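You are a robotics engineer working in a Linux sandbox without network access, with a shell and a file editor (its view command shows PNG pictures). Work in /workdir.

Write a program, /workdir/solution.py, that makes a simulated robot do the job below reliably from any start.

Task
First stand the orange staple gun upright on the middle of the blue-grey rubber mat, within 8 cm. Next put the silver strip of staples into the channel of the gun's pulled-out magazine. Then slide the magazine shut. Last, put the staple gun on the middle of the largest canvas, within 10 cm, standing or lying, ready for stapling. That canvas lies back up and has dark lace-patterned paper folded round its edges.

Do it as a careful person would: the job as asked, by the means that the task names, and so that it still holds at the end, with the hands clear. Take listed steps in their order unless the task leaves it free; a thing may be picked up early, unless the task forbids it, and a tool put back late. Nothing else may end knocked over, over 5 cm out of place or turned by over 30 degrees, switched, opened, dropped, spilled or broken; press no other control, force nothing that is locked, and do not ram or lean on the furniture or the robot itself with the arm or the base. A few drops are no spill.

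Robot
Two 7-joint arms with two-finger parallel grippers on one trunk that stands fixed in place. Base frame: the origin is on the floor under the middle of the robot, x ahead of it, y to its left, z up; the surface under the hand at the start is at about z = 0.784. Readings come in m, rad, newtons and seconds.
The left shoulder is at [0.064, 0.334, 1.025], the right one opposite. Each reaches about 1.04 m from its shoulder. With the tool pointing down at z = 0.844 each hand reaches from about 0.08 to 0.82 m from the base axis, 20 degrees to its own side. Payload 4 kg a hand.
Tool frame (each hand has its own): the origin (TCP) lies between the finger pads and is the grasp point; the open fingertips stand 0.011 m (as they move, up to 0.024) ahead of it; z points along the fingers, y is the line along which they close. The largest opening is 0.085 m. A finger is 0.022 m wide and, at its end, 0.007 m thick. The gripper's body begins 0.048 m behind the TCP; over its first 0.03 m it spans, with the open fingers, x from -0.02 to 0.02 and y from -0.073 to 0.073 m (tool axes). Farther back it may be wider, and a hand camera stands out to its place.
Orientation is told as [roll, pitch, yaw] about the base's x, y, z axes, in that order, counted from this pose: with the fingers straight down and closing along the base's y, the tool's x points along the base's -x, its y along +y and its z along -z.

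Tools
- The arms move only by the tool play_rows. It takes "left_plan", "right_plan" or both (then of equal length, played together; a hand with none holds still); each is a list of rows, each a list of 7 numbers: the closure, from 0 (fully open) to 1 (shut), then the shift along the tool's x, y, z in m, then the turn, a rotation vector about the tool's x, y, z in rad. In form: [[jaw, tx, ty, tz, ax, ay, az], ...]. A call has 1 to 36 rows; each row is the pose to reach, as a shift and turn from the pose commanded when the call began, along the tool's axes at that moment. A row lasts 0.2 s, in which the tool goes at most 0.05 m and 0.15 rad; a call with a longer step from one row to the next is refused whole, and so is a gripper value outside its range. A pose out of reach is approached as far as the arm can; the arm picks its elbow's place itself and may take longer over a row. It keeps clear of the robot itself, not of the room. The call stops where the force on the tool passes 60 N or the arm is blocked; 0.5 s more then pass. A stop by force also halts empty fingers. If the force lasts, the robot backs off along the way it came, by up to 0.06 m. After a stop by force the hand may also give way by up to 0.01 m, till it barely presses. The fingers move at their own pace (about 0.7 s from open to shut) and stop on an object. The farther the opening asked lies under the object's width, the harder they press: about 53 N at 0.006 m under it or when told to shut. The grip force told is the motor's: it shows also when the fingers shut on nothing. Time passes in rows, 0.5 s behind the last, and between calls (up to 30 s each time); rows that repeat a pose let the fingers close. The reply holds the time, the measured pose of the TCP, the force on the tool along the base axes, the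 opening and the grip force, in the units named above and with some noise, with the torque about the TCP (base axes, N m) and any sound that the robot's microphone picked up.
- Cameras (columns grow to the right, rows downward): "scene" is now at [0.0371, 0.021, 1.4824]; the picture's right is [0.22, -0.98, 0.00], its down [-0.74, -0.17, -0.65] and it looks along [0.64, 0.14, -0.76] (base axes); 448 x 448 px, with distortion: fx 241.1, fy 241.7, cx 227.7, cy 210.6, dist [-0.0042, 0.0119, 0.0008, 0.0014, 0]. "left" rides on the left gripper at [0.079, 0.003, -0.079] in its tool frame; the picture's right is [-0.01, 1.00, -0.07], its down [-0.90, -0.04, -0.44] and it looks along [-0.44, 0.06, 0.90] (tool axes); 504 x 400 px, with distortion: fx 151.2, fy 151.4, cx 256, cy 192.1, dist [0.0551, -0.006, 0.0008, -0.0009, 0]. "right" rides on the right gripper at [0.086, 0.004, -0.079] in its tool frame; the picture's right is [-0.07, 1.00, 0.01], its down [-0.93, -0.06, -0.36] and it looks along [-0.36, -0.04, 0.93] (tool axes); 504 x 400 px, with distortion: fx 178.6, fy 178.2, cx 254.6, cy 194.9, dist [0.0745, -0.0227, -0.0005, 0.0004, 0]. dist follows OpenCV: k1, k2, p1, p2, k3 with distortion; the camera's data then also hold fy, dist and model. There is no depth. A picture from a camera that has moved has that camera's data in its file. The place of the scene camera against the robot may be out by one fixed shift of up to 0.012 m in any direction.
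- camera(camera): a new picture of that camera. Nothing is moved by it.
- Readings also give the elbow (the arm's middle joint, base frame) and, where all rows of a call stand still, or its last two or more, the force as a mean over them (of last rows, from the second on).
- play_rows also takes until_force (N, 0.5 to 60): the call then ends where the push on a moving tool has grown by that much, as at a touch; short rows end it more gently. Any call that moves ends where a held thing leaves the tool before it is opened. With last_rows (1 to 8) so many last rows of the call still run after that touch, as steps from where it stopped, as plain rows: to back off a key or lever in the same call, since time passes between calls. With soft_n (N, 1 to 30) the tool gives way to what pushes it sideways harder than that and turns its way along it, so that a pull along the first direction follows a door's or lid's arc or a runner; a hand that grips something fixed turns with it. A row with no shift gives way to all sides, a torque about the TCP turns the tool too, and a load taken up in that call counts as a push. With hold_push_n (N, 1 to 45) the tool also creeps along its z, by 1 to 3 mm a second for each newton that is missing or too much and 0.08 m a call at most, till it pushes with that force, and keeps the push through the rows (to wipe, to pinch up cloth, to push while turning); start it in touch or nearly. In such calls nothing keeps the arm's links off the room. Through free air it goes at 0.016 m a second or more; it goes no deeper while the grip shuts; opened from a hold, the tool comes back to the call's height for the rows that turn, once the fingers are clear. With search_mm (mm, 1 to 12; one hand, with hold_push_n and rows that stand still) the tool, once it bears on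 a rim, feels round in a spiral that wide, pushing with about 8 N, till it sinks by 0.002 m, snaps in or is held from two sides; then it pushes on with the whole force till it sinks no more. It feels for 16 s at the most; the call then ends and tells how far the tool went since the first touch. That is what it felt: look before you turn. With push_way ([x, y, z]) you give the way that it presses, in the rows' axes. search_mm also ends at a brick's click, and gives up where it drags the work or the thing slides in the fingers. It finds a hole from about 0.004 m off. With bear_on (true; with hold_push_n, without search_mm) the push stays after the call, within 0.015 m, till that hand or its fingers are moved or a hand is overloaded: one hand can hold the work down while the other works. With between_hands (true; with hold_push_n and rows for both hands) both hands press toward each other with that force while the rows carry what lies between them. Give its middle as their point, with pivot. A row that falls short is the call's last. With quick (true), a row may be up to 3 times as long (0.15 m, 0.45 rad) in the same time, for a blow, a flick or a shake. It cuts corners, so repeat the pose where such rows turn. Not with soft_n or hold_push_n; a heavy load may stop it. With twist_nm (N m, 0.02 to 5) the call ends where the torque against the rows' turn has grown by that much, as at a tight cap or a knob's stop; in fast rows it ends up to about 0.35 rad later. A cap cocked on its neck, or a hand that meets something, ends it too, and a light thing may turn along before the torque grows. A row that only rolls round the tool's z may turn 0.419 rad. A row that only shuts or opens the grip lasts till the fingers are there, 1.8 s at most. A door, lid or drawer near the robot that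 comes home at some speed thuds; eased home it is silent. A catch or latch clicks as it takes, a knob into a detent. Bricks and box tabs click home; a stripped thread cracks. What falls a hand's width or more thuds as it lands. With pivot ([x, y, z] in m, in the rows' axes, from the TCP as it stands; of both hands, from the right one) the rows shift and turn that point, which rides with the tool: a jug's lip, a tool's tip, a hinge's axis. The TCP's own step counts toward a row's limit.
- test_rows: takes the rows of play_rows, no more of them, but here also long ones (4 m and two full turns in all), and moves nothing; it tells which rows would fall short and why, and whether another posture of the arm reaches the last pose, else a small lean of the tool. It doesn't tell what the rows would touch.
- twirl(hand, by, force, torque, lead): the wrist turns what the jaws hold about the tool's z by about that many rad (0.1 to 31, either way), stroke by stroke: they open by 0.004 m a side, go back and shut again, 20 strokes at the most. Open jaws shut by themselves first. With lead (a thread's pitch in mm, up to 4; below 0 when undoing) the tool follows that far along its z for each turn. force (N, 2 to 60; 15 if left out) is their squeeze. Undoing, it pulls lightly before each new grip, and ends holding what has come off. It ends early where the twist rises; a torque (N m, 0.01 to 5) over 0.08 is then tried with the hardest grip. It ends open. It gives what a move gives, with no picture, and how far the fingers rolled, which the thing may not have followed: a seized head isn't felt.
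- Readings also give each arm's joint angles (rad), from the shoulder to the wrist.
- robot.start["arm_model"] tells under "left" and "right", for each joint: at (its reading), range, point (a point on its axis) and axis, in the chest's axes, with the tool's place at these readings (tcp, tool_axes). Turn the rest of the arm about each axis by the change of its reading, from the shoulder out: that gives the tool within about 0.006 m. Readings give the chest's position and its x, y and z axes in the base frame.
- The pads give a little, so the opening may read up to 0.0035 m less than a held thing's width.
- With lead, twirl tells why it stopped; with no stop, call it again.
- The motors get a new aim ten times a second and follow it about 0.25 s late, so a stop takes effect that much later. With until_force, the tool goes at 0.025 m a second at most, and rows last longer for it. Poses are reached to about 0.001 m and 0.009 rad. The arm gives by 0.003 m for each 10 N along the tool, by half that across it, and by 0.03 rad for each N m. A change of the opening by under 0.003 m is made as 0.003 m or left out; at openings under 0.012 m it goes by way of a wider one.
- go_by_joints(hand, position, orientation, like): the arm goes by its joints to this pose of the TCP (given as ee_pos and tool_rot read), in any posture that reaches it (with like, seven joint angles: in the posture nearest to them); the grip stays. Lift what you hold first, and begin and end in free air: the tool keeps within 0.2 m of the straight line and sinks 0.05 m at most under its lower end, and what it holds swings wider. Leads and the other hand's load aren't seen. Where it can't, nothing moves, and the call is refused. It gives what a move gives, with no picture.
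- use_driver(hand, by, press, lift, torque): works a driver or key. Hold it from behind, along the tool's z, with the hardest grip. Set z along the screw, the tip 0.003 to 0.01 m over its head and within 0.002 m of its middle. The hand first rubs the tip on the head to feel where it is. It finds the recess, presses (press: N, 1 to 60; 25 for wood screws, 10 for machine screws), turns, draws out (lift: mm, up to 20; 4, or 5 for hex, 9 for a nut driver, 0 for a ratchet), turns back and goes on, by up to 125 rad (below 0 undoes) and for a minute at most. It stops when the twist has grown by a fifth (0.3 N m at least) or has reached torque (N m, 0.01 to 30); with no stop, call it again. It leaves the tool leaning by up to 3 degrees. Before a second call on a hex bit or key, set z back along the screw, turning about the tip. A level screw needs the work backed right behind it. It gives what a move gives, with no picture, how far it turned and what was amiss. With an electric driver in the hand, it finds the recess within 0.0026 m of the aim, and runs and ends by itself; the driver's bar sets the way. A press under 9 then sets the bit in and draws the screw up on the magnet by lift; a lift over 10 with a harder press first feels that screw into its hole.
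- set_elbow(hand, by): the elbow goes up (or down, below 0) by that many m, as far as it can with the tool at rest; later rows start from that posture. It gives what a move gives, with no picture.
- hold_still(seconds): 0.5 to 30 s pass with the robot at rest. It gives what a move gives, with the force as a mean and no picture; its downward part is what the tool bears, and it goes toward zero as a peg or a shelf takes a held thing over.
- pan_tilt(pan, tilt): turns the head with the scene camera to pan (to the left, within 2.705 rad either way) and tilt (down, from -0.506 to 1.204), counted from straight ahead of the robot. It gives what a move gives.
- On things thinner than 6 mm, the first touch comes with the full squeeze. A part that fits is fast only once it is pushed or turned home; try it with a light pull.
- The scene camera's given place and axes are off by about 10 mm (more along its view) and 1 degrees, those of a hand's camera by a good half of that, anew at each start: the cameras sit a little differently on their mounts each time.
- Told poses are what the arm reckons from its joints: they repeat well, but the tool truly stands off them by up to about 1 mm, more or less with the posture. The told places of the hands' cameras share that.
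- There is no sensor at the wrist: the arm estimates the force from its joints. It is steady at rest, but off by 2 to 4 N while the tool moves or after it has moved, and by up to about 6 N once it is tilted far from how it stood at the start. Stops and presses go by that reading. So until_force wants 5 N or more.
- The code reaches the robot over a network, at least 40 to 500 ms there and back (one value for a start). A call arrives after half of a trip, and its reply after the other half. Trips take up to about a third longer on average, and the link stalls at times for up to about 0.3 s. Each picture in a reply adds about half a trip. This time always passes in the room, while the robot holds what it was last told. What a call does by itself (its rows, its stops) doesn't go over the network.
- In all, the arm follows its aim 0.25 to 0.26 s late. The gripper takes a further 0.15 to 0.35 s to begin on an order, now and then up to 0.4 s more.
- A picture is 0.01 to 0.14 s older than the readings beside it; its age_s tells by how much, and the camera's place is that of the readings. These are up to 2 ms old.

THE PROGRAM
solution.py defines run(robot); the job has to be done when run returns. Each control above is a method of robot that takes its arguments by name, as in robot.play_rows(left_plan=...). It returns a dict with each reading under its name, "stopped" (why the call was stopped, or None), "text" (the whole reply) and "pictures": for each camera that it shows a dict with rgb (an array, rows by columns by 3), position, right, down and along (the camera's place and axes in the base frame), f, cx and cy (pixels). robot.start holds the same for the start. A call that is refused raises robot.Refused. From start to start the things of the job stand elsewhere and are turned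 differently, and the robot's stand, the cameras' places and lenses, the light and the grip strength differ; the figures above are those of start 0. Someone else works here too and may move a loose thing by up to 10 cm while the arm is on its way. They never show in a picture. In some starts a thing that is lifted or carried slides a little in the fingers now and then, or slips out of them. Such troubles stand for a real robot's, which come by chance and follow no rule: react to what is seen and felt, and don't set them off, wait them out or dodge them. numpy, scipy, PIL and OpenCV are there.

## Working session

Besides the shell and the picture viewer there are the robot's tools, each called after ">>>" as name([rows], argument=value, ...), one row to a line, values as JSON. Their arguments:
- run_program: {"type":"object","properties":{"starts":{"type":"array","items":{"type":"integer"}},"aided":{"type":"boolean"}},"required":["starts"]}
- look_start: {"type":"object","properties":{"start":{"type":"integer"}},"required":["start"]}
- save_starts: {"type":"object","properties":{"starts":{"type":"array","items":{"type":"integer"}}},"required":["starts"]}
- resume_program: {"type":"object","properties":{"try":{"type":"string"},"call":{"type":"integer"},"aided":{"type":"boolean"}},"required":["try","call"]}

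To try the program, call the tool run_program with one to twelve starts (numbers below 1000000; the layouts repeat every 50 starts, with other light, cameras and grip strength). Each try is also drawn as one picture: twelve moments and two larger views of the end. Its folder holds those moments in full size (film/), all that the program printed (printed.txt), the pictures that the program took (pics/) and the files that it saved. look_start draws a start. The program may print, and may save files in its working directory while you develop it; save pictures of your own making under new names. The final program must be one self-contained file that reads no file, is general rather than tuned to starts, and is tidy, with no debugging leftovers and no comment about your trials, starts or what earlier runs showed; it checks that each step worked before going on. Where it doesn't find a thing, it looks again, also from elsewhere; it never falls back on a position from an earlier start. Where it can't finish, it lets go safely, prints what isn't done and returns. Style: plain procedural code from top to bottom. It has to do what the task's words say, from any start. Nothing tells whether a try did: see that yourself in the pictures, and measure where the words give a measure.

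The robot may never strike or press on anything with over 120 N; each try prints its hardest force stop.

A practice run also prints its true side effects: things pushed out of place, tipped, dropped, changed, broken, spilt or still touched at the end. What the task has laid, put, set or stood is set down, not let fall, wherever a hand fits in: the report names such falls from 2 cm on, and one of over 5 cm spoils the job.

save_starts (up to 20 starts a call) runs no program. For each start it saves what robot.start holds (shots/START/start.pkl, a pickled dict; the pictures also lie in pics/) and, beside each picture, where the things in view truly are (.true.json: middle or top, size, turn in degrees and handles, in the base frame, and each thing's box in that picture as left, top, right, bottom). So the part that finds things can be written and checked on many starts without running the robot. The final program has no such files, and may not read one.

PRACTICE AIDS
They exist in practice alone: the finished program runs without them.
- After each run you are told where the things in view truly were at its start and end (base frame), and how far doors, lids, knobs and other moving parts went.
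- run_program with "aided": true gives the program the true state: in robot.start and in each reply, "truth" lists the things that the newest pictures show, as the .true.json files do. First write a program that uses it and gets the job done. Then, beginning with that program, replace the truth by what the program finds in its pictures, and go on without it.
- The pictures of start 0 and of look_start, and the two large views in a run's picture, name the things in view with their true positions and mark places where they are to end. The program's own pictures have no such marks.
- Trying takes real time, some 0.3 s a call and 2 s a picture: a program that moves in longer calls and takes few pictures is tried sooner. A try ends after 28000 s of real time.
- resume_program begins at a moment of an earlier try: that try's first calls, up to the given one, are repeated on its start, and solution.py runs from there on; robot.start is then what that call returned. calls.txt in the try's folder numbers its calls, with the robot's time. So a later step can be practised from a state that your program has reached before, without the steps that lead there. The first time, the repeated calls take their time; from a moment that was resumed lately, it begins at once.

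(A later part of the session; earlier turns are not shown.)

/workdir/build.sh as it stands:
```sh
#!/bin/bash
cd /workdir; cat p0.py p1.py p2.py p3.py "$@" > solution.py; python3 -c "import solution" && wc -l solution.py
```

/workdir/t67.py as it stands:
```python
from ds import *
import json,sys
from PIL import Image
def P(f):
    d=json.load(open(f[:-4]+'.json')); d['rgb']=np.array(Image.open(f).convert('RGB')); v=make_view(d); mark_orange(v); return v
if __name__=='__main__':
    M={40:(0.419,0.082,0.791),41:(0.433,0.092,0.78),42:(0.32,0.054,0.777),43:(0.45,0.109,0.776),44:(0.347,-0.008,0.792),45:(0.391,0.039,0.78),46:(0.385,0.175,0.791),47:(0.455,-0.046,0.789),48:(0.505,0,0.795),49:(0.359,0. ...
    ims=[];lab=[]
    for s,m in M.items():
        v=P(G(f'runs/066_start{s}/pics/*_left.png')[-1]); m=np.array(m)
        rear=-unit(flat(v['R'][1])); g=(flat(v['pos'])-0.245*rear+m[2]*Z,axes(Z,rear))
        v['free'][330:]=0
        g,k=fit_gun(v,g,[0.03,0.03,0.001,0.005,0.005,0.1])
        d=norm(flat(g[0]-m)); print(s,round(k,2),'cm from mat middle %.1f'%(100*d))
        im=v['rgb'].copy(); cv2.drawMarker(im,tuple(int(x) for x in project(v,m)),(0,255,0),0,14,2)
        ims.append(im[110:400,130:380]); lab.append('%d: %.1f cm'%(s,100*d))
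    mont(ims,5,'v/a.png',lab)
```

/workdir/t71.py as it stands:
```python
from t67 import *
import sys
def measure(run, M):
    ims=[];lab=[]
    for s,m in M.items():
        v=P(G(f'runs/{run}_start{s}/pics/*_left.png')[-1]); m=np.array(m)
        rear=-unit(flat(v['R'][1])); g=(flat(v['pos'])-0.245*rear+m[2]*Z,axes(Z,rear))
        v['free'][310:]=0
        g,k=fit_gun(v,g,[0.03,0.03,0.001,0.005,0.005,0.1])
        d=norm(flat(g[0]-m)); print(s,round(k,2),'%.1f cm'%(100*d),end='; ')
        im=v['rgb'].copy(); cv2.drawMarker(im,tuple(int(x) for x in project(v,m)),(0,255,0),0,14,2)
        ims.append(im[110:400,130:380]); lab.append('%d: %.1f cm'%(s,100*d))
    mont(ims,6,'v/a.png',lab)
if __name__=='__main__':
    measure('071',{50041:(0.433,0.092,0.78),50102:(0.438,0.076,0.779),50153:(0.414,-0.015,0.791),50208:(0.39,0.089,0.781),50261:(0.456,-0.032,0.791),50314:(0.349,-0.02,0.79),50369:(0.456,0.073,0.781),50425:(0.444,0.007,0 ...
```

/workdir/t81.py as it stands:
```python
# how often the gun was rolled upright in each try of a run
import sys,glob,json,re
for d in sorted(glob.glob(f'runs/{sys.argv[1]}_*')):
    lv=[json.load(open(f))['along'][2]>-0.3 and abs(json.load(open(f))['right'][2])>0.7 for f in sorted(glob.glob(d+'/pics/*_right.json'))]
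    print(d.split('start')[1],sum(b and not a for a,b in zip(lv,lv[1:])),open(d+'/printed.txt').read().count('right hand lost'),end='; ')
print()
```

>>> resume_program(try="081_start57042", call=65, aided=true)

```text
start 57042: the program ran to its end; ended at 148 s after 17 calls; force stops 0; side effects: none; picture: runs/092_start57042/film.png
truly, at the start (base frame, m): staple gun middle [0.529, -0.15, 0.786], turned -155.0 degrees; iron rest top [0.321, 0.054, 0.777], turned -164.0 degrees; strip of staples middle [0.34, 0.5, 0.776], turned 143.0 degrees; staple channel top [0.462, -0.009, 0.786], turned -155.0 degrees; staple magazine middle [0.465, 0.008, 0.785], slid to 0.095 (shut 0.0, open 0.095); large canvas middle [0.798, 0.182, 0.78], turned 179.0 degrees; staple gun lever middle [0.605, -0.139, 0.785], turned to -0.0 degrees (shut 0.0, open 27.0); silicone iron rest middle [0.321, 0.054, 0.775], turned -164.0 degrees; staple lifter middle [0.582, 0.571, 0.783], turned -2.0 degrees; staple box middle [0.526, 0.656, 0.782], turned -77.0 degrees
truly, at the end (base frame, m): staple gun middle [0.364, 0.044, 0.837], turned 9.0 degrees; iron rest top [0.321, 0.055, 0.777], turned -164.0 degrees; strip of staples middle [0.34, 0.5, 0.776], turned 143.0 degrees; staple channel top [0.34, 0.188, 0.781], turned 9.0 degrees; staple magazine middle [0.338, 0.204, 0.785], slid to 0.095 (shut 0.0, open 0.095); large canvas middle [0.798, 0.182, 0.78], turned 179.0 degrees; staple lifter middle [0.582, 0.571, 0.783], turned -2.0 degrees; staple box middle [0.526, 0.656, 0.782], turned -77.0 degrees; pine offcut middle [0.485, 0.803, 0.782], turned 44.0 degrees; staple gun lever middle [0.363, 0.049, 0.914], turned to -0.0 degrees (shut 0.0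, open 27.0); small canvas middle [0.706, -0.548, 0.78], turned -82.0 degrees; teal dotted cotton middle [0.707, -0.548, 0.772], its own corners [[0.551, -0.432, 0.772], [0.59, -0.7, 0.772], [0.859, -0.663, 0.772], [0.82, -0.395, 0.772]], 100% lying open
truly, parts that move: staple magazine slides from 0 (shut) to 95 (open) mm: 95 at the start, 95 to 95 on the way, 95 at the end; staple gun lever turns from 0 (shut) to 27 (open) degrees: -0 at the start, -0 to -0 on the way, -0 at the end
start [0.344  0.0477 0.8681] wrist [ 0.0386 -0.0035  0.8529] None ([0.364, 0.043, 0.837], [-0.99, -0.16, 0.0])
play [0.344  0.0477 0.868 ] wrist [ 0.0386 -0.0035  0.8528] None ([0.364, 0.044, 0.837], [-0.99, -0.16, 0.0])
play [0.3169 0.0435 0.8658] wrist [ 0.0115 -0.0077  0.8506] None ([0.364, 0.044, 0.837], [-0.99, -0.16, 0.0])
play [0.3166 0.044  0.8667] wrist [ 0.0226 -0.0532  0.8515] None ([0.364, 0.044, 0.837], [-0.99, -0.16, 0.0])
play [0.3066 0.0422 0.8655] wrist [ 0.0124 -0.0545  0.8509] None ([0.364, 0.044, 0.837], [-0.99, -0.16, 0.0])
play [0.3063 0.0419 0.983 ] wrist [ 0.0121 -0.0547  0.9692] None ([0.364, 0.044, 0.837], [-0.99, -0.16, 0.0])
play [0.3504 0.0416 1.0522] wrist [ 0.0563 -0.0553  1.037 ] None ([0.364, 0.044, 0.837], [-0.99, -0.16, 0.0])
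home [ 0.4201 -0.3401  1.0201] wrist [ 0.4186 -0.3401  1.3301] None ([0.364, 0.044, 0.837], [-0.99, -0.16, 0.0])
```

```bash
cd /workdir && ./build.sh && md5sum solution.py
```

```text
1413 solution.py
b96bc7584aaebe843981b70e002df875  solution.py
```

```bash
cd /workdir; md5sum solution.py; mkdir -p old/v16; cp p0.py p1.py p2.py p3.py solution.py old/v16/; awk 'length>120' solution.py; wc -l solution.py; cat build.sh; ls
```

```text
b96bc7584aaebe843981b70e002df875  solution.py
1413 solution.py
#!/bin/bash
cd /workdir; cat p0.py p1.py p2.py p3.py "$@" > solution.py; python3 -c "import solution" && wc -l solution.py
F.npy
build.sh
cal.pkl
canv.pkl
caps.pkl
caps2.pkl
dbg.py
ds.py
e0.py
e1.py
e10.py
e11.py
e12.py
e13.py
e14.py
e15.py
e16.py
e17.py
e18.py
e2.py
e3.py
e4.py
e5.py
e6.py
e7.py
e8.py
e9.py
e_.py
ed.py
hov.pkl
hov2.pkl
lg.sh
ls.sh
mc.py
mg.sh
mk.py
mkcaps.py
montage.py
mp.py
old
p0.py
p1.py
p2.py
p3.py
pics
pre.py
probe.py
runs
shots
sm.sh
solution.py
st.py
start0
t1.py
t10.py
t11.py
t12.py
t13.py
t14.py
t15.py
t16.py
t17.py
t18.py
t19.py
t2.py
t20.py
t21.py
t22.py
t23.py
t24.py
t3.py
t30.py
t31.py
t32.py
t33.py
t34.py
t4.py
t40.py
t41.py
t42.py
t43.py
t44.py
t45.py
t46.py
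t5.py
t50.py
t51.py
t52.py
t53.py
t54.py
t55.py
t56.py
t57.py
t58.py
t59.py
t6.py
t60.py
t61.py
t62.py
t63.py
t64.py
t65.py
t66.py
t67.py
t68.py
t69.py
t7.py
t70.py
t71.py
t72.py
t73.py
t74.py
t75.py
t76.py
t77.py
t78.py
t79.py
t8.py
t80.py
t81.py
t9.py
tr.py
v
vis0.py
x1.py
x2.py
x3.py
x4.py
x5.py
x6.py
x7.py
xkin.py
xlib.py
```

>>> run_program(starts=[59042,59092,59110,59114,59117,59106,59104,59144,59101,59123,59135,59148])

```text
start 59042: the program ran to its end; ended at 326 s after 196 calls; force stops 0; side effects: none; picture: runs/093_start59042/film.png
truly, at the start (base frame, m): staple gun middle [0.529, -0.15, 0.786], turned -155.0 degrees; iron rest top [0.321, 0.054, 0.777], turned -164.0 degrees; strip of staples middle [0.34, 0.5, 0.776], turned 143.0 degrees; staple channel top [0.462, -0.009, 0.786], turned -155.0 degrees; staple magazine middle [0.465, 0.008, 0.785], slid to 0.095 (shut 0.0, open 0.095); large canvas middle [0.798, 0.182, 0.78], turned 179.0 degrees; staple gun lever middle [0.605, -0.138, 0.785], turned to -0.0 degrees (shut 0.0, open 27.0); silicone iron rest middle [0.321, 0.054, 0.775], turned -164.0 degrees; staple lifter middle [0.582, 0.571, 0.783], turned -2.0 degrees; claw hammer middle [0.682, 0.441, 0.786], turned 12.0 degrees
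truly, at the end (base frame, m): staple gun middle [0.791, 0.175, 0.832], turned -45.0 degrees; iron rest top [0.32, 0.054, 0.777], turned -164.0 degrees; strip of staples middle [16.009, -29.646, -100.004], turned -170.0 degrees; staple channel top [0.827, 0.211, 0.776], turned -45.0 degrees; staple magazine middle [0.839, 0.223, 0.781], slid to 0.0 (shut 0.0, open 0.095); large canvas middle [0.798, 0.182, 0.78], turned 179.0 degrees; staple lifter middle [0.582, 0.571, 0.783], turned -2.0 degrees; staple box middle [0.526, 0.656, 0.782], turned -77.0 degrees; pine offcut middle [0.485, 0.803, 0.782], turned 44.0 degrees; small canvas middle [0.706, -0.548, 0.78], turned -82.0 degrees; teal dotted cotton middle [0.707, -0.548, 0.772], its own corners [[0.551, -0.432, 0.772], [0.59, -0.7, 0.772], [0.859, -0.663, 0.772], [0.82, -0.395, 0.772]], 100% lying open
truly, parts that move: staple magazine slides from 0 (shut) to 95 (open) mm: 95 at the start, -0 to 95 on the way, 0 at the end; staple gun lever turns from 0 (shut) to 27 (open) degrees: -0 at the start, -0 to -0 on the way, -0 at the end

start 59092: the program ran to its end; ended at 342 s after 203 calls; force stops 0; side effects: none; picture: runs/093_start59092/film.png
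truly, at the start (base frame, m): staple gun middle [0.529, -0.15, 0.786], turned -155.0 degrees; iron rest top [0.321, 0.054, 0.777], turned -164.0 degrees; strip of staples middle [0.34, 0.5, 0.776], turned 143.0 degrees; staple channel top [0.462, -0.009, 0.786], turned -155.0 degrees; staple magazine middle [0.465, 0.008, 0.785], slid to 0.095 (shut 0.0, open 0.095); large canvas middle [0.798, 0.182, 0.78], turned 179.0 degrees; staple gun lever middle [0.605, -0.138, 0.785], turned to -0.0 degrees (shut 0.0, open 27.0); silicone iron rest middle [0.321, 0.054, 0.775], turned -164.0 degrees
truly, at the end (base frame, m): staple gun middle [0.79, 0.179, 0.832], turned -45.0 degrees; iron rest top [0.32, 0.055, 0.777], turned -164.0 degrees; strip of staples middle [16.009, -29.646, -100.004], turned -171.0 degrees; staple channel top [0.826, 0.215, 0.776], turned -45.0 degrees; staple magazine middle [0.838, 0.227, 0.781], slid to 0.0 (shut 0.0, open 0.095); large canvas middle [0.798, 0.182, 0.78], turned 179.0 degrees; staple lifter middle [0.582, 0.571, 0.783], turned -2.0 degrees; staple box middle [0.526, 0.656, 0.782], turned -77.0 degrees; pine offcut middle [0.485, 0.803, 0.782], turned 44.0 degrees; small canvas middle [0.706, -0.548, 0.78], turned -82.0 degrees; teal dotted cotton middle [0.707, -0.548, 0.772], its own corners [[0.551, -0.432, 0.772], [0.59, -0.7, 0.772], [0.859, -0.663, 0.772], [0.82, -0.395, 0.772]], 100% lying open
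truly, parts that move: staple magazine slides from 0 (shut) to 95 (open) mm: 95 at the start, 0 to 95 on the way, 0 at the end; staple gun lever turns from 0 (shut) to 27 (open) degrees: -0 at the start, -0 to -0 on the way, -0 at the end

start 59110: the program ran to its end; ended at 351 s after 185 calls; force stops 0; side effects: none; picture: runs/093_start59110/film.png
truly, at the start (base frame, m): staple gun middle [0.544, -0.19, 0.793], turned -154.0 degrees; iron rest top [0.347, -0.011, 0.785], turned 12.0 degrees; strip of staples middle [0.282, 0.249, 0.783], turned -171.0 degrees; staple channel top [0.476, -0.05, 0.793], turned -154.0 degrees; staple magazine middle [0.479, -0.032, 0.793], slid to 0.095 (shut 0.0, open 0.095); large canvas middle [0.832, 0.109, 0.788], turned -65.0 degrees; staple gun lever middle [0.621, -0.178, 0.793], turned to -0.0 degrees (shut 0.0, open 27.0); silicone iron rest middle [0.347, -0.011, 0.782], turned 12.0 degrees
truly, at the end (base frame, m): staple gun middle [0.83, 0.104, 0.84], turned -35.0 degrees; iron rest top [0.347, -0.011, 0.785], turned 12.0 degrees; strip of staples middle [16.201, -29.593, -99.997], turned 179.0 degrees; staple channel top [0.86, 0.146, 0.784], turned -35.0 degrees; staple magazine middle [0.87, 0.159, 0.788], slid to 0.0 (shut 0.0, open 0.095); large canvas middle [0.832, 0.109, 0.788], turned -65.0 degrees; staple box middle [0.521, 0.606, 0.789], turned -89.0 degrees; staple lifter middle [0.599, 0.52, 0.79], turned 9.0 degrees; pine offcut middle [0.52, 0.747, 0.789], turned -21.0 degrees; silicone iron rest middle [0.347, -0.011, 0.782], turned 12.0 degrees
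truly, parts that move: staple magazine slides from 0 (shut) to 95 (open) mm: 95 at the start, -0 to 95 on the way, 0 at the end; staple gun lever turns from 0 (shut) to 27 (open) degrees: -0 at the start, -0 to -0 on the way, -0 at the end

start 59114: the program ran to its end; ended at 361 s after 203 calls; force stops 0; side effects: none; picture: runs/093_start59114/film.png
truly, at the start (base frame, m): staple gun middle [0.525, -0.284, 0.799], turned -162.0 degrees; iron rest top [0.349, -0.02, 0.79], turned -177.0 degrees; strip of staples middle [0.475, 0.16, 0.789], turned -26.0 degrees; staple channel top [0.475, -0.135, 0.799], turned -162.0 degrees; staple magazine middle [0.481, -0.119, 0.799], slid to 0.095 (shut 0.0, open 0.095); large canvas middle [0.903, -0.057, 0.793], turned 84.0 degrees; staple gun lever middle [0.602, -0.282, 0.798], turned to -0.0 degrees (shut 0.0, open 27.0); silicone iron rest middle [0.349, -0.02, 0.788], turned -177.0 degrees
truly, at the end (base frame, m): staple gun middle [0.895, -0.056, 0.846], turned -51.0 degrees; iron rest top [0.349, -0.02, 0.79], turned -177.0 degrees; strip of staples middle [12.238, -31.468, -99.991], turned -2.0 degrees; staple channel top [0.934, -0.024, 0.789], turned -51.0 degrees; staple magazine middle [0.948, -0.013, 0.794], slid to 0.0 (shut 0.0, open 0.095); large canvas middle [0.903, -0.057, 0.793], turned 84.0 degrees; staple box middle [0.601, 0.527, 0.795], turned -113.0 degrees; pine offcut middle [0.578, 0.655, 0.795], turned -9.0 degrees; staple lifter middle [0.668, 0.418, 0.796], turned -5.0 degrees; silicone iron rest middle [0.349, -0.02, 0.788], turned -177.0 degrees
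truly, parts that move: staple magazine slides from 0 (shut) to 95 (open) mm: 95 at the start, -0 to 95 on the way, 0 at the end; staple gun lever turns from 0 (shut) to 27 (open) degrees: -0 at the start, -0 to -0 on the way, -0 at the end
Setback while standing the gun on the mat: the gun is no longer where it was seen

start 59117: the program ran to its end; ended at 963 s after 653 calls; force stops 0; side effects: none; picture: runs/093_start59117/film.png
truly, at the start (base frame, m): staple gun middle [0.526, -0.247, 0.796], turned 164.0 degrees; iron rest top [0.375, 0.029, 0.787], turned 32.0 degrees; strip of staples middle [0.679, 0.244, 0.785], turned 94.0 degrees; staple channel top [0.472, -0.1, 0.799], turned 164.0 degrees; staple magazine middle [0.477, -0.083, 0.799], slid to 0.0949 (shut 0.0, open 0.095); large canvas middle [0.847, -0.08, 0.79], turned 177.0 degrees; silicone iron rest middle [0.375, 0.029, 0.784], turned 32.0 degrees; staple gun lever middle [0.602, -0.242, 0.794], turned to -0.0 degrees (shut 0.0, open 27.0); staple lifter middle [0.646, 0.462, 0.793], turned -2.0 degrees
truly, at the end (base frame, m): staple gun middle [0.834, -0.086, 0.842], turned -47.0 degrees; iron rest top [0.374, 0.029, 0.787], turned 32.0 degrees; strip of staples middle [13.064, -31.107, -99.995], turned 180.0 degrees; staple channel top [0.871, -0.051, 0.786], turned -47.0 degrees; staple magazine middle [0.883, -0.039, 0.79], slid to 0.0 (shut 0.0, open 0.095); large canvas middle [0.847, -0.08, 0.79], turned 177.0 degrees; staple box middle [0.591, 0.556, 0.791], turned -117.0 degrees; staple lifter middle [0.646, 0.462, 0.793], turned -2.0 degrees; pine offcut middle [0.594, 0.727, 0.791], turned -19.0 degrees; silicone iron rest middle [0.374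, 0.029, 0.784], turned 32.0 degrees
truly, parts that move: staple magazine slides from 0 (shut) to 95 (open) mm: 94.9 at the start, 0 to 94.9 on the way, 0 at the end; staple gun lever turns from 0 (shut) to 27 (open) degrees: -0 at the start, -0 to -0 on the way, -0 at the end
Setback while loading the strip: the left hand shut on nothing
Setback while loading the strip: the left hand shut on nothing
Setback while loading the strip: the left hand lost its hold
Setback while loading the strip: the left hand shut on nothing

start 59106: the program ran to its end; ended at 341 s after 204 calls; force stops 0; side effects: none; picture: runs/093_start59106/film.png
truly, at the start (base frame, m): staple gun middle [0.578, -0.359, 0.798], turned 166.0 degrees; iron rest top [0.531, -0.123, 0.789], turned 80.0 degrees; strip of staples middle [0.343, 0.308, 0.787], turned 14.0 degrees; staple channel top [0.519, -0.215, 0.801], turned 166.0 degrees; staple magazine middle [0.524, -0.198, 0.801], slid to 0.0948 (shut 0.0, open 0.095); large canvas middle [0.935, -0.032, 0.792], turned -169.0 degrees; staple gun lever middle [0.655, -0.352, 0.796], turned to -0.0 degrees (shut 0.0, open 27.0); silicone iron rest middle [0.531, -0.123, 0.786], turned 80.0 degrees; staple lifter middle [0.686, 0.361, 0.794], turned 0.0 degrees; claw hammer middle [0.763, 0.225, 0.797], turned 3.0 degrees
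truly, at the end (base frame, m): staple gun middle [0.924, -0.04, 0.844], turned -46.0 degrees; iron rest top [0.531, -0.123, 0.789], turned 80.0 degrees; strip of staples middle [14.281, -30.722, -99.993], turned 1.0 degrees; staple channel top [0.961, -0.004, 0.788], turned -46.0 degrees; staple magazine middle [0.973, 0.007, 0.792], slid to 0.0 (shut 0.0, open 0.095); large canvas middle [0.934, -0.032, 0.792], turned -169.0 degrees; silicone iron rest middle [0.531, -0.123, 0.786], turned 80.0 degrees; pine offcut middle [0.583, 0.587, 0.793], turned 29.0 degrees; staple box middle [0.604, 0.451, 0.793], turned -82.0 degrees; sanding block middle [0.623, 0.696, 0.798], turned -4.0 degrees; staple lifter middle [0.686, 0.361, 0.794], turned 0.0 degrees
truly, parts that move: staple magazine slides from 0 (shut) to 95 (open) mm: 94.8 at the start, 0 to 94.9 on the way, 0 at the end; staple gun lever turns from 0 (shut) to 27 (open) degrees: -0 at the start, -0 to -0 on the way, -0 at the end

start 59104: the program ran to its end; ended at 371 s after 194 calls; force stops 0; side effects: none; picture: runs/093_start59104/film.png
truly, at the start (base frame, m): staple gun middle [0.509, -0.284, 0.801], turned 165.0 degrees; iron rest top [0.353, -0.088, 0.791], turned 101.0 degrees; strip of staples middle [0.472, 0.324, 0.79], turned 43.0 degrees; staple channel top [0.451, -0.139, 0.804], turned 165.0 degrees; staple magazine middle [0.455, -0.122, 0.804], slid to 0.0949 (shut 0.0, open 0.095); large canvas middle [0.833, 0.012, 0.794], turned -63.0 degrees; silicone iron rest middle [0.353, -0.088, 0.789], turned 101.0 degrees; staple gun lever middle [0.585, -0.278, 0.799], turned to -0.0 degrees (shut 0.0, open 27.0)
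truly, at the end (base frame, m): staple gun middle [0.835, 0.004, 0.847], turned -41.0 degrees; iron rest top [0.353, -0.088, 0.791], turned 101.0 degrees; strip of staples middle [13.977, -30.751, -99.99], turned -4.0 degrees; staple channel top [0.869, 0.043, 0.791], turned -41.0 degrees; staple magazine middle [0.88, 0.055, 0.795], slid to 0.0 (shut 0.0, open 0.095); large canvas middle [0.833, 0.012, 0.794], turned -63.0 degrees; staple box middle [0.531, 0.527, 0.796], turned -73.0 degrees; staple lifter middle [0.596, 0.425, 0.797], turned -2.0 degrees; pine offcut middle [0.549, 0.651, 0.796], turned 29.0 degrees; silicone iron rest middle [0.353, -0.088, 0.789], turned 101.0 degrees; sanding block middle [0.561, 0.771, 0.801], turned -4.0 degrees
truly, parts that move: staple magazine slides from 0 (shut) to 95 (open) mm: 94.9 at the start, -0 to 95 on the way, 0 at the end; staple gun lever turns from 0 (shut) to 27 (open) degrees: -0 at the start, -0 to -0 on the way, -0 at the end

start 59144: the program ran to its end; ended at 439 s after 269 calls; force stops 0; side effects: none; picture: runs/093_start59144/film.png
truly, at the start (base frame, m): staple gun middle [0.48, -0.268, 0.801], turned 178.0 degrees; iron rest top [0.347, -0.008, 0.792], turned -105.0 degrees; strip of staples middle [0.289, 0.407, 0.79], turned 32.0 degrees; staple channel top [0.392, -0.139, 0.804], turned 178.0 degrees; staple magazine middle [0.392, -0.121, 0.804], slid to 0.0948 (shut 0.0, open 0.095); large canvas middle [0.776, -0.027, 0.795], turned 152.0 degrees; staple gun lever middle [0.554, -0.244, 0.799], turned to -0.0 degrees (shut 0.0, open 27.0); silicone iron rest middle [0.347, -0.008, 0.789], turned -105.0 degrees
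truly, at the end (base frame, m): staple gun middle [0.761, -0.027, 0.847], turned -71.0 degrees; iron rest top [0.347, -0.007, 0.792], turned -105.0 degrees; strip of staples middle [11.492, -31.709, -99.99], turned -1.0 degrees; staple magazine middle [0.826, -0.005, 0.795], slid to 0.0 (shut 0.0, open 0.095); large canvas middle [0.776, -0.027, 0.795], turned 152.0 degrees; staple box middle [0.559, 0.532, 0.796], turned -48.0 degrees; staple lifter middle [0.627, 0.427, 0.798], turned -6.0 degrees; pine offcut middle [0.575, 0.687, 0.796], turned -19.0 degrees; silicone iron rest middle [0.347, -0.007, 0.789], turned -105.0 degrees; sanding block middle [0.606, 0.773, 0.801], turned -9.0 degrees
truly, parts that move: staple magazine slides from 0 (shut) to 95 (open) mm: 94.8 at the start, 0 to 94.9 on the way, 0 at the end; staple gun lever turns from 0 (shut) to 27 (open) degrees: -0 at the start, -0 to -0 on the way, -0 at the end

start 59101: the program ran to its end; ended at 328 s after 194 calls; force stops 0; side effects: none; picture: runs/093_start59101/film.png
truly, at the start (base frame, m): staple gun middle [0.515, -0.257, 0.789], turned 162.0 degrees; iron rest top [0.398, -0.001, 0.779], turned -98.0 degrees; strip of staples middle [0.652, 0.203, 0.778], turned -178.0 degrees; staple channel top [0.464, -0.109, 0.792], turned 162.0 degrees; staple magazine middle [0.47, -0.092, 0.792], slid to 0.0949 (shut 0.0, open 0.095); large canvas middle [0.91, 0.03, 0.782], turned 86.0 degrees; silicone iron rest middle [0.398, -0.001, 0.777], turned -98.0 degrees; staple gun lever middle [0.592, -0.254, 0.787], turned to -0.0 degrees (shut 0.0, open 27.0)
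truly, at the end (base frame, m): staple gun middle [0.902, 0.036, 0.835], turned -51.0 degrees; iron rest top [0.398, -0.001, 0.779], turned -98.0 degrees; strip of staples middle [12.413, -31.37, -100.002], turned -179.0 degrees; staple channel top [0.942, 0.068, 0.779], turned -51.0 degrees; staple magazine middle [0.955, 0.079, 0.783], slid to 0.0 (shut 0.0, open 0.095); large canvas middle [0.91, 0.03, 0.782], turned 86.0 degrees; staple box middle [0.589, 0.554, 0.784], turned -151.0 degrees; staple lifter middle [0.651, 0.453, 0.785], turned -8.0 degrees; pine offcut middle [0.555, 0.71, 0.784], turned -13.0 degrees; silicone iron rest middle [0.398, -0.001, 0.777], turned -98.0 degrees
truly, parts that move: staple magazine slides from 0 (shut) to 95 (open) mm: 94.9 at the start, -0 to 94.9 on the way, 0 at the end; staple gun lever turns from 0 (shut) to 27 (open) degrees: -0 at the start, -0 to -0 on the way, -0 at the end

start 59123: the program ran to its end; ended at 382 s after 229 calls; force stops 0; side effects: none; picture: runs/093_start59123/film.png
truly, at the start (base frame, m): staple gun middle [0.494, -0.276, 0.8], turned 163.0 degrees; iron rest top [0.388, -0.056, 0.791], turned 97.0 degrees; strip of staples middle [0.594, 0.134, 0.789], turned -30.0 degrees; staple channel top [0.442, -0.128, 0.803], turned 163.0 degrees; staple magazine middle [0.447, -0.111, 0.803], slid to 0.0949 (shut 0.0, open 0.095); large canvas middle [0.837, -0.01, 0.794], turned 157.0 degrees; staple gun lever middle [0.571, -0.272, 0.798], turned to -0.0 degrees (shut 0.0, open 27.0); silicone iron rest middle [0.388, -0.056, 0.788], turned 97.0 degrees; staple lifter middle [0.623, 0.436, 0.796], turned -8.0 degrees
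truly, at the end (base frame, m): staple gun middle [0.825, -0.014, 0.846], turned -67.0 degrees; iron rest top [0.388, -0.056, 0.791], turned 97.0 degrees; strip of staples middle [12.702, -31.268, -99.991], turned -2.0 degrees; staple channel top [0.872, 0.006, 0.79], turned -67.0 degrees; staple magazine middle [0.888, 0.012, 0.794], slid to 0.0 (shut 0.0, open 0.095); large canvas middle [0.837, -0.01, 0.794], turned 157.0 degrees; staple box middle [0.553, 0.536, 0.795], turned -118.0 degrees; staple lifter middle [0.623, 0.436, 0.796], turned -8.0 degrees; pine offcut middle [0.582, 0.654, 0.795], turned 1.0 degrees; silicone iron rest middle [0.388, -0.056, 0.788], turned 97.0 degrees; sanding block middle [0.59, 0.777, 0.8], turned -7.0 degrees
truly, parts that move: staple magazine slides from 0 (shut) to 95 (open) mm: 94.9 at the start, -0 to 95 on the way, 0 at the end; staple gun lever turns from 0 (shut) to 27 (open) degrees: -0 at the start, -0 to -0 on the way, -0 at the end

start 59135: the program ran to its end; ended at 403 s after 213 calls; force stops 0; side effects: none; picture: runs/093_start59135/film.png
truly, at the start (base frame, m): staple gun middle [0.549, -0.225, 0.791], turned 165.0 degrees; iron rest top [0.408, -0.007, 0.781], turned -94.0 degrees; strip of staples middle [0.594, 0.223, 0.78], turned 47.0 degrees; staple channel top [0.493, -0.08, 0.794], turned 165.0 degrees; staple magazine middle [0.497, -0.063, 0.794], slid to 0.0948 (shut 0.0, open 0.095); large canvas middle [0.883, 0.085, 0.784], turned -20.0 degrees; silicone iron rest middle [0.408, -0.007, 0.779], turned -94.0 degrees; staple gun lever middle [0.625, -0.22, 0.789], turned to -0.0 degrees (shut 0.0, open 27.0)
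truly, at the end (base frame, m): staple gun middle [0.888, 0.079, 0.837], turned -63.0 degrees; iron rest top [0.409, -0.007, 0.781], turned -94.0 degrees; strip of staples middle [13.651, -30.851, -100.0], turned 0.0 degrees; staple channel top [0.934, 0.102, 0.78], turned -63.0 degrees; staple magazine middle [0.949, 0.11, 0.785], slid to 0.0 (shut 0.0, open 0.095); large canvas middle [0.884, 0.085, 0.784], turned -20.0 degrees; staple box middle [0.584, 0.588, 0.786], turned -72.0 degrees; staple lifter middle [0.657, 0.489, 0.787], turned -6.0 degrees; pine offcut middle [0.567, 0.737, 0.786], turned -51.0 degrees; silicone iron rest middle [0.409, -0.007, 0.779], turned -94.0 degrees
truly, parts that move: staple magazine slides from 0 (shut) to 95 (open) mm: 94.8 at the start, -0 to 95 on the way, 0 at the end; staple gun lever turns from 0 (shut) to 27 (open) degrees: -0 at the start, -0 to -0 on the way, -0 at the end
Setback while standing the gun on the mat: the gun is no longer where it was seen

start 59148: the program ran to its end; ended at 339 s after 200 calls; force stops 0; side effects: none; picture: runs/093_start59148/film.png
truly, at the start (base frame, m): staple gun middle [0.578, -0.214, 0.807], turned 159.0 degrees; iron rest top [0.505, 0.0, 0.795], turned -2.0 degrees; strip of staples middle [0.382, 0.24, 0.794], turned -84.0 degrees; staple channel top [0.508, -0.075, 0.817], turned 159.0 degrees; staple magazine middle [0.511, -0.057, 0.817], slid to 0.095 (shut 0.0, open 0.095); large canvas middle [0.768, 0.12, 0.798], turned 12.0 degrees; staple gun lever middle [0.654, -0.201, 0.802], turned to -0.0 degrees (shut 0.0, open 27.0); silicone iron rest middle [0.505, 0.0, 0.793], turned -2.0 degrees; staple lifter middle [0.612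, 0.504, 0.801], turned -7.0 degrees; claw hammer middle [0.656, 0.387, 0.804], turned 6.0 degrees; black lace paper middle [0.769, 0.123, 0.794], its own corners [[0.667, -0.057, 0.807], [0.947, 0.012, 0.812], [0.887, 0.302, 0.79], [0.605, 0.242, 0.808]], 86% lying open; staple box middle [0.554, 0.586, 0.8], turned -95.0 degrees
truly, at the end (base frame, m): staple gun middle [0.771, 0.123, 0.85], turned -32.0 degrees; iron rest top [0.505, 0.0, 0.795], turned -2.0 degrees; strip of staples middle [16.644, -29.394, -99.986], turned 1.0 degrees; staple channel top [0.798, 0.167, 0.794], turned -32.0 degrees; staple magazine middle [0.807, 0.181, 0.799], slid to 0.0 (shut 0.0, open 0.095); large canvas middle [0.768, 0.121, 0.798], turned 12.0 degrees; staple lifter middle [0.612, 0.504, 0.801], turned -7.0 degrees; staple box middle [0.554, 0.586, 0.8], turned -95.0 degrees; pine offcut middle [0.493, 0.74, 0.8], turned -31.0 degrees; silicone iron rest middle [0.505, 0.0, 0.793], turned -2.0 degrees; sanding block middle [0.539, 0.843, 0.805], turned 1.0 degrees
truly, parts that move: staple magazine slides from 0 (shut) to 95 (open) mm: 95 at the start, -0 to 95 on the way, 0 at the end; staple gun lever turns from 0 (shut) to 27 (open) degrees: -0 at the start, -0 to -0 on the way, -0 at the end
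```

```bash
cd /workdir; python3 t81.py 093; python3 -c "
from t71 import measure
measure('093',{59042:(0.321,0.054,0.777),59092:(0.321,0.054,0.777),59110:(0.347,-0.011,0.785),59114:(0.349,-0.02,0.79),59117:(0.375,0.029,0.787),59106:(0.531,-0.123,0.789),59104:(0.353,-0.088,0.791),59144:(0.347,-0.008,0.792),59101:(0.398,-0.001,0.779),59123:(0.388,-0.056,0.791),59135:(0.408,-0.007,0.781),59148:(0.505,0.0,0.795)})"; ls runs/093_start59117; ls runs/093_start59117/pics | wc -l; cat t75.py
```

```text
59042 1 0; 59092 1 0; 59101 1 0; 59104 1 0; 59106 1 0; 59110 1 0; 59114 1 0; 59117 1 0; 59123 1 0; 59135 1 0; 59144 1 0; 59148 1 0; 
59042 0.76 5.7 cm; 59092 0.7 3.6 cm; 59110 0.41 4.6 cm; 59114 0.84 4.9 cm; 59117 0.93 3.8 cm; 59106 0.74 2.8 cm; 59104 0.91 4.7 cm; 59144 0.52 4.0 cm; 59101 0.82 3.1 cm; 59123 0.62 1.3 cm; 59135 0.95 1.0 cm; 59148 0.93 2.3 cm; calls.txt
film
film.png
pics
printed.txt
solution.py
370
from t67 import *
import sys
def groups(run):
    fs=G(f'runs/{run}/pics/*_left.png'); out=[]
    for f in fs:
        n=int(os.path.basename(f).split('_')[0])
        if out and out[-1][-1][0]==n-1: out[-1].append((n,f))
        else: out.append([(n,f)])
    res=[]
    for g in out:
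        if len(g)==4:
            vs=[P(f) for _,f in g]; v=vs[-1]; v['rgb']=np.mean([x['rgb'] for x in vs],0).round().astype(np.uint8); res.append((g[0][0],v))
    return res
if __name__=='__main__':
    c=np.array(eval(sys.argv[2]))
    ims=[];lab=[]
    for n,v in groups(sys.argv[1])[:int(sys.argv[3])]:
        col,seen=sample(v,v['rgb'],level_grid(c,0.035,0.0025)); g=col.mean(-1)
        im=v['rgb'].copy(); cv2.circle(im,tuple(int(x) for x in project(v,c)),2,(255,0,0),-1)
        ims.append(im[90:330,140:370]); lab.append('%d h%.2f %d'%(n,v['pos'][2]-c[2],np.median(g[g>90]) if (g>90).any() else 0))
    mont(ims,7,'v/a.png',lab)
```

View /workdir/runs/093_start59117/film.png

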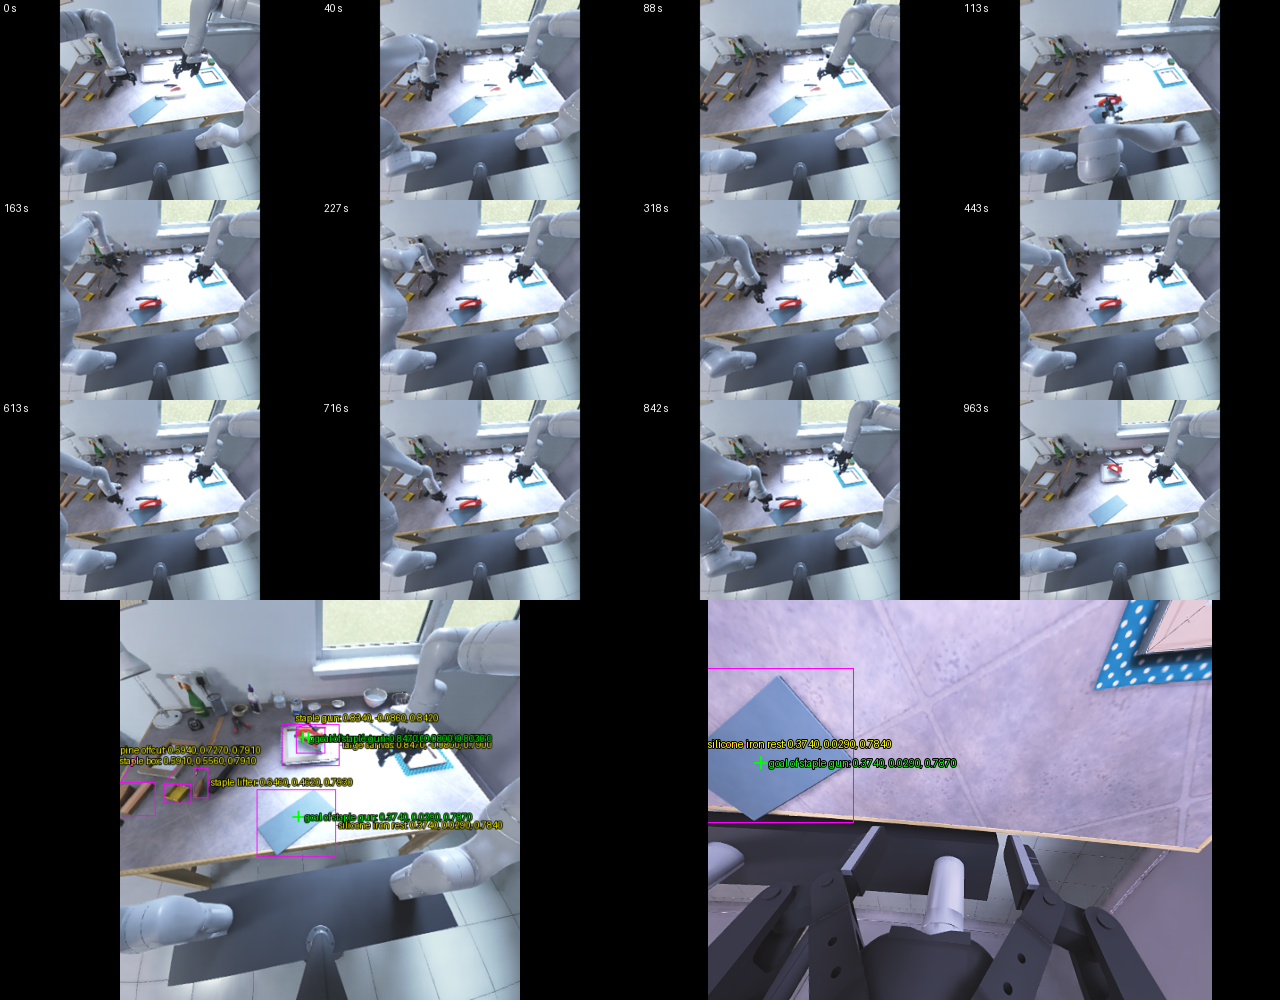

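```bash
cd /workdir; cp v/a.png v/m093.png; python3 t75.py 093_start59117 0.679,0.244,0.785 42; cat p0.py
```

```text
"""Stands the staple gun on the mat, loads and shuts its magazine, and puts it on the largest canvas.

The right hand handles the gun; the left hand handles the strip and pushes the magazine.
"""
from itertools import product
from types import SimpleNamespace

import cv2
import numpy as np
from numpy.linalg import norm
from scipy.ndimage import gaussian_filter, map_coordinates
from scipy.optimize import least_squares
from scipy.spatial.transform import Rotation

X, Y, Z = np.eye(3)
DOWN = np.diag([-1.0, 1.0, -1.0])


# ---------------------------------------------------------------- geometry

def unit(v):
    return np.asarray(v, float) / norm(v)


def turn(vector):
    """Rotation matrix of a rotation vector."""
    return cv2.Rodrigues(np.asarray(vector, float))[0]


def turn_of(matrix):
    return Rotation.from_matrix(matrix).as_rotvec()


def heading(angle):
    return np.array([np.cos(angle), np.sin(angle), 0.0])


def azimuth(v):
    return np.arctan2(v[1], v[0])


def flat(v):
    return np.array([v[0], v[1], 0.0])


def axes(z, x):
    """Axes (as columns) with this z, and with x as near to the given one as it can be."""
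    z = unit(z)
    x = unit(x - z * (z @ x))
    return np.column_stack([x, np.cross(z, x), z])


def at(pose, local):
    """Where points lie that are given in a pose, which is (origin, axes)."""
    return pose[0] + np.asarray(local) @ pose[1].T


def within(pose, points):
    return (points - pose[0]) @ pose[1]


def compose(pose, local_pose):
    return at(pose, local_pose[0]), pose[1] @ local_pose[1]


def inverse(pose):
    return -pose[0] @ pose[1], pose[1].T


# ---------------------------------------------------------------- pictures

def corrected(view, error):
    """The view with its camera shifted and turned by error, in the camera's own axes."""
    return dict(view, pos=view["pos"] + error[:3] @ view["R"], R=turn(error[3:]) @ view["R"])


def project(view, points):
    """Pixels of points; those behind the camera or far aside land outside the picture."""
    q = (points - view["pos"]) @ view["R"].T
    x, y = (q[..., i] / np.maximum(q[..., 2], 1e-3) for i in (0, 1))
    k1, k2, p1, p2, k3 = view["dist"]
    r2 = np.minimum(x * x + y * y, view["rim"])
    gain = 1 + k1 * r2 + k2 * r2 ** 2 + k3 * r2 ** 3 + np.clip(2 * (p1 * y + p2 * x), -0.02, 0.02)
    return np.stack([x * gain + p2 * r2, y * gain + p1 * r2], -1) * view["f"] + view["c"]


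def rays(view, pixels):
    seen = (pixels - view["c"]) / view["f"]
    k1, k2, p1, p2, k3 = view["dist"]
    q = seen
    for _ in range(8):
        r2 = np.minimum((q * q).sum(-1, keepdims=True), view["rim"])
        gain = 1 + k1 * r2 + k2 * r2 ** 2 + k3 * r2 ** 3 + 2 * (q @ [[p2], [p1]])
        q = (seen - r2 * [p2, p1]) / gain
    return q @ view["R"][:2] + view["R"][2]


def on_level(view, pixels, height):
    d = rays(view, pixels)
    return view["pos"] + d * (height - view["pos"][2]) / np.minimum(d[..., 2:], -1e-3)


def make_view(picture):
    height, width = picture["rgb"].shape[:2]
    f = np.array([picture["f"], picture.get("fy", picture["f"])])
    return {"rgb": np.ascontiguousarray(picture["rgb"], np.uint8), "pos": np.array(picture["position"], float),
            "R": np.array([picture["right"], picture["down"], picture["along"]], float),
            "f": f, "c": np.array([picture["cx"], picture["cy"]]), "dist": picture.get("dist", [0] * 5),
            "rim": 0.27 * (height ** 2 + width ** 2) / f[0] ** 2, "free": np.ones((height, width), np.float32)}


def past_gripper(view, tcp, tool, opening):
    """Mask of the pixels of a hand's picture that its own gripper leaves free."""
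    height, width = view["free"].shape
    d = rays(view, np.stack(np.meshgrid(np.arange(0.5, width, 2), np.arange(0.5, height, 2)), -1)) @ tool
    eye = (view["pos"] - tcp) @ tool
    tip = 0.027 - 0.013 * (opening / 0.085) ** 2
    hidden = np.zeros(d.shape[:2], bool)
    for x, ahead in ((-0.013, tip), (0.0, tip), (0.014, tip), (0.022, tip - 0.04)):
        p = eye + d * (x - eye[0]) / np.minimum(d[..., :1], -1e-3)
        out = np.abs(p[..., 1]) - opening / 2
        hidden |= (out > -0.001) & (p[..., 2] < np.minimum(ahead, tip - 1.5 * (out - 0.012))) | (p[..., 2] < -0.045)
    return cv2.resize((~hidden).astype(np.float32), (width, height), interpolation=cv2.INTER_NEAREST)


def level_grid(centre, half, step, angle=0.0):
    """Points of a level square about centre; the columns run along angle."""
    a = np.arange(-round(half / step), round(half / step) + 1) * step
    return centre + a[None, :, None] * heading(angle) + a[:, None, None] * heading(angle + np.pi / 2)


def sample(view, image, points):
    """What an image of the view shows at a grid of points, and which of them it sees."""
    uv = project(view, points).astype(np.float32)
    seen = cv2.remap(view["free"], uv, None, cv2.INTER_LINEAR) > 0.99
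    return cv2.remap(image, uv, None, cv2.INTER_LINEAR, borderMode=cv2.BORDER_REPLICATE), seen


def blur(image, sigma):
    return cv2.GaussianBlur(image, (0, 0), sigma)


def shrink(mask, size):
    return cv2.erode(mask.astype(np.uint8), np.ones((size, size), np.uint8)) > 0


def log_colour(view):
    return np.log(view["rgb"].astype(np.float32) + 20)


# ---------------------------------------------------------------- camera calibration

def table_matches(views, height):
    """Pixel pairs of patches of the table top that two of the views both show."""
    centre = flat(np.mean([on_level(v, v["c"] - [0, 50], height) for v in views], 0)) + height * Z
    step, half, reach = 0.0015, 14, 20
    grid = level_grid(centre, 0.33, step)
    maps = []
    for view in views:
        grey, seen = sample(view, blur(log_colour(view).mean(-1), 0.6), grid)
        seen &= norm(grid - view["pos"], axis=-1) < 1.9 * (view["pos"][2] - height)
        maps.append((np.tanh((blur(grey, 1.0) - blur(grey, 3.5)) / 0.03), shrink(seen, 2 * half + 7)))
    places = range(half + reach, len(grid) - half - reach, 16)
    matches = []
    for i, (a, seen_a) in enumerate(maps):
        for j, (b, seen_b) in enumerate(maps[:i]):
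            pairs = []
            for r, c in [(r, c) for r in places for c in places if seen_a[r, c] and seen_b[r, c]]:
                n = half + reach
                score = cv2.matchTemplate(b[r - n:r + n + 1, c - n:c + n + 1],
                                          a[r - half:r + half + 1, c - half:c + half + 1], cv2.TM_CCOEFF_NORMED)
                _, best, _, (x, y) = cv2.minMaxLoc(score)
                if best < 0.5 or min(x, y) < 1 or max(x, y) >= 2 * reach:
                    continue
                peak = [k - reach + (s[2] - s[0]) / (4 * s[1] - 2 * s[0] - 2 * s[2] + 1e-9)
                        for k, s in ((x, score[y, x - 1:x + 2]), (y, score[y - 1:y + 2, x]))]
                if cv2.circle(score, (x, y), 4, 0, -1).max() < best - 0.1:
                    pairs.append([grid[r, c], grid[r, c] + step * flat(peak)])
            if pairs:
                pairs = np.array(pairs)
                matches.append((i, j, project(views[i], pairs[:, 0]), project(views[j], pairs[:, 1])))
    return matches


def calibrate(views, height):
    """How a hand's camera truly sits, the table's height, and how many patches agree on that."""
    def misfit(x):
        fixed = [corrected(v, x[:6]) for v in views]
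        return np.concatenate([(on_level(fixed[i], a, x[6]) - on_level(fixed[j], b, x[6]))[:, :2]
                               for i, j, a, b in matches])

    x = np.r_[np.zeros(6), height]
    for scales in ((0.01, 0.005, 0.003, 0.002, 0.001), (0.002, 0.001, 0.001, 0.0007)):
        matches = table_matches([corrected(v, x[:6]) for v in views], x[6])
        if not matches:
            return np.zeros(6), height, 0
        for scale in scales:
            weight = 1 / (1 + (misfit(x) ** 2).sum(1, keepdims=True) / scale ** 2) / scale
            x = least_squares(lambda x: np.r_[(misfit(x) * weight).ravel(), x[:3] / 0.005, x[3:6] / 0.008],
                              x, x_scale=0.01, max_nfev=4).x
    return x[:6], x[6], int((norm(misfit(x), axis=1) < 0.001).sum())
```

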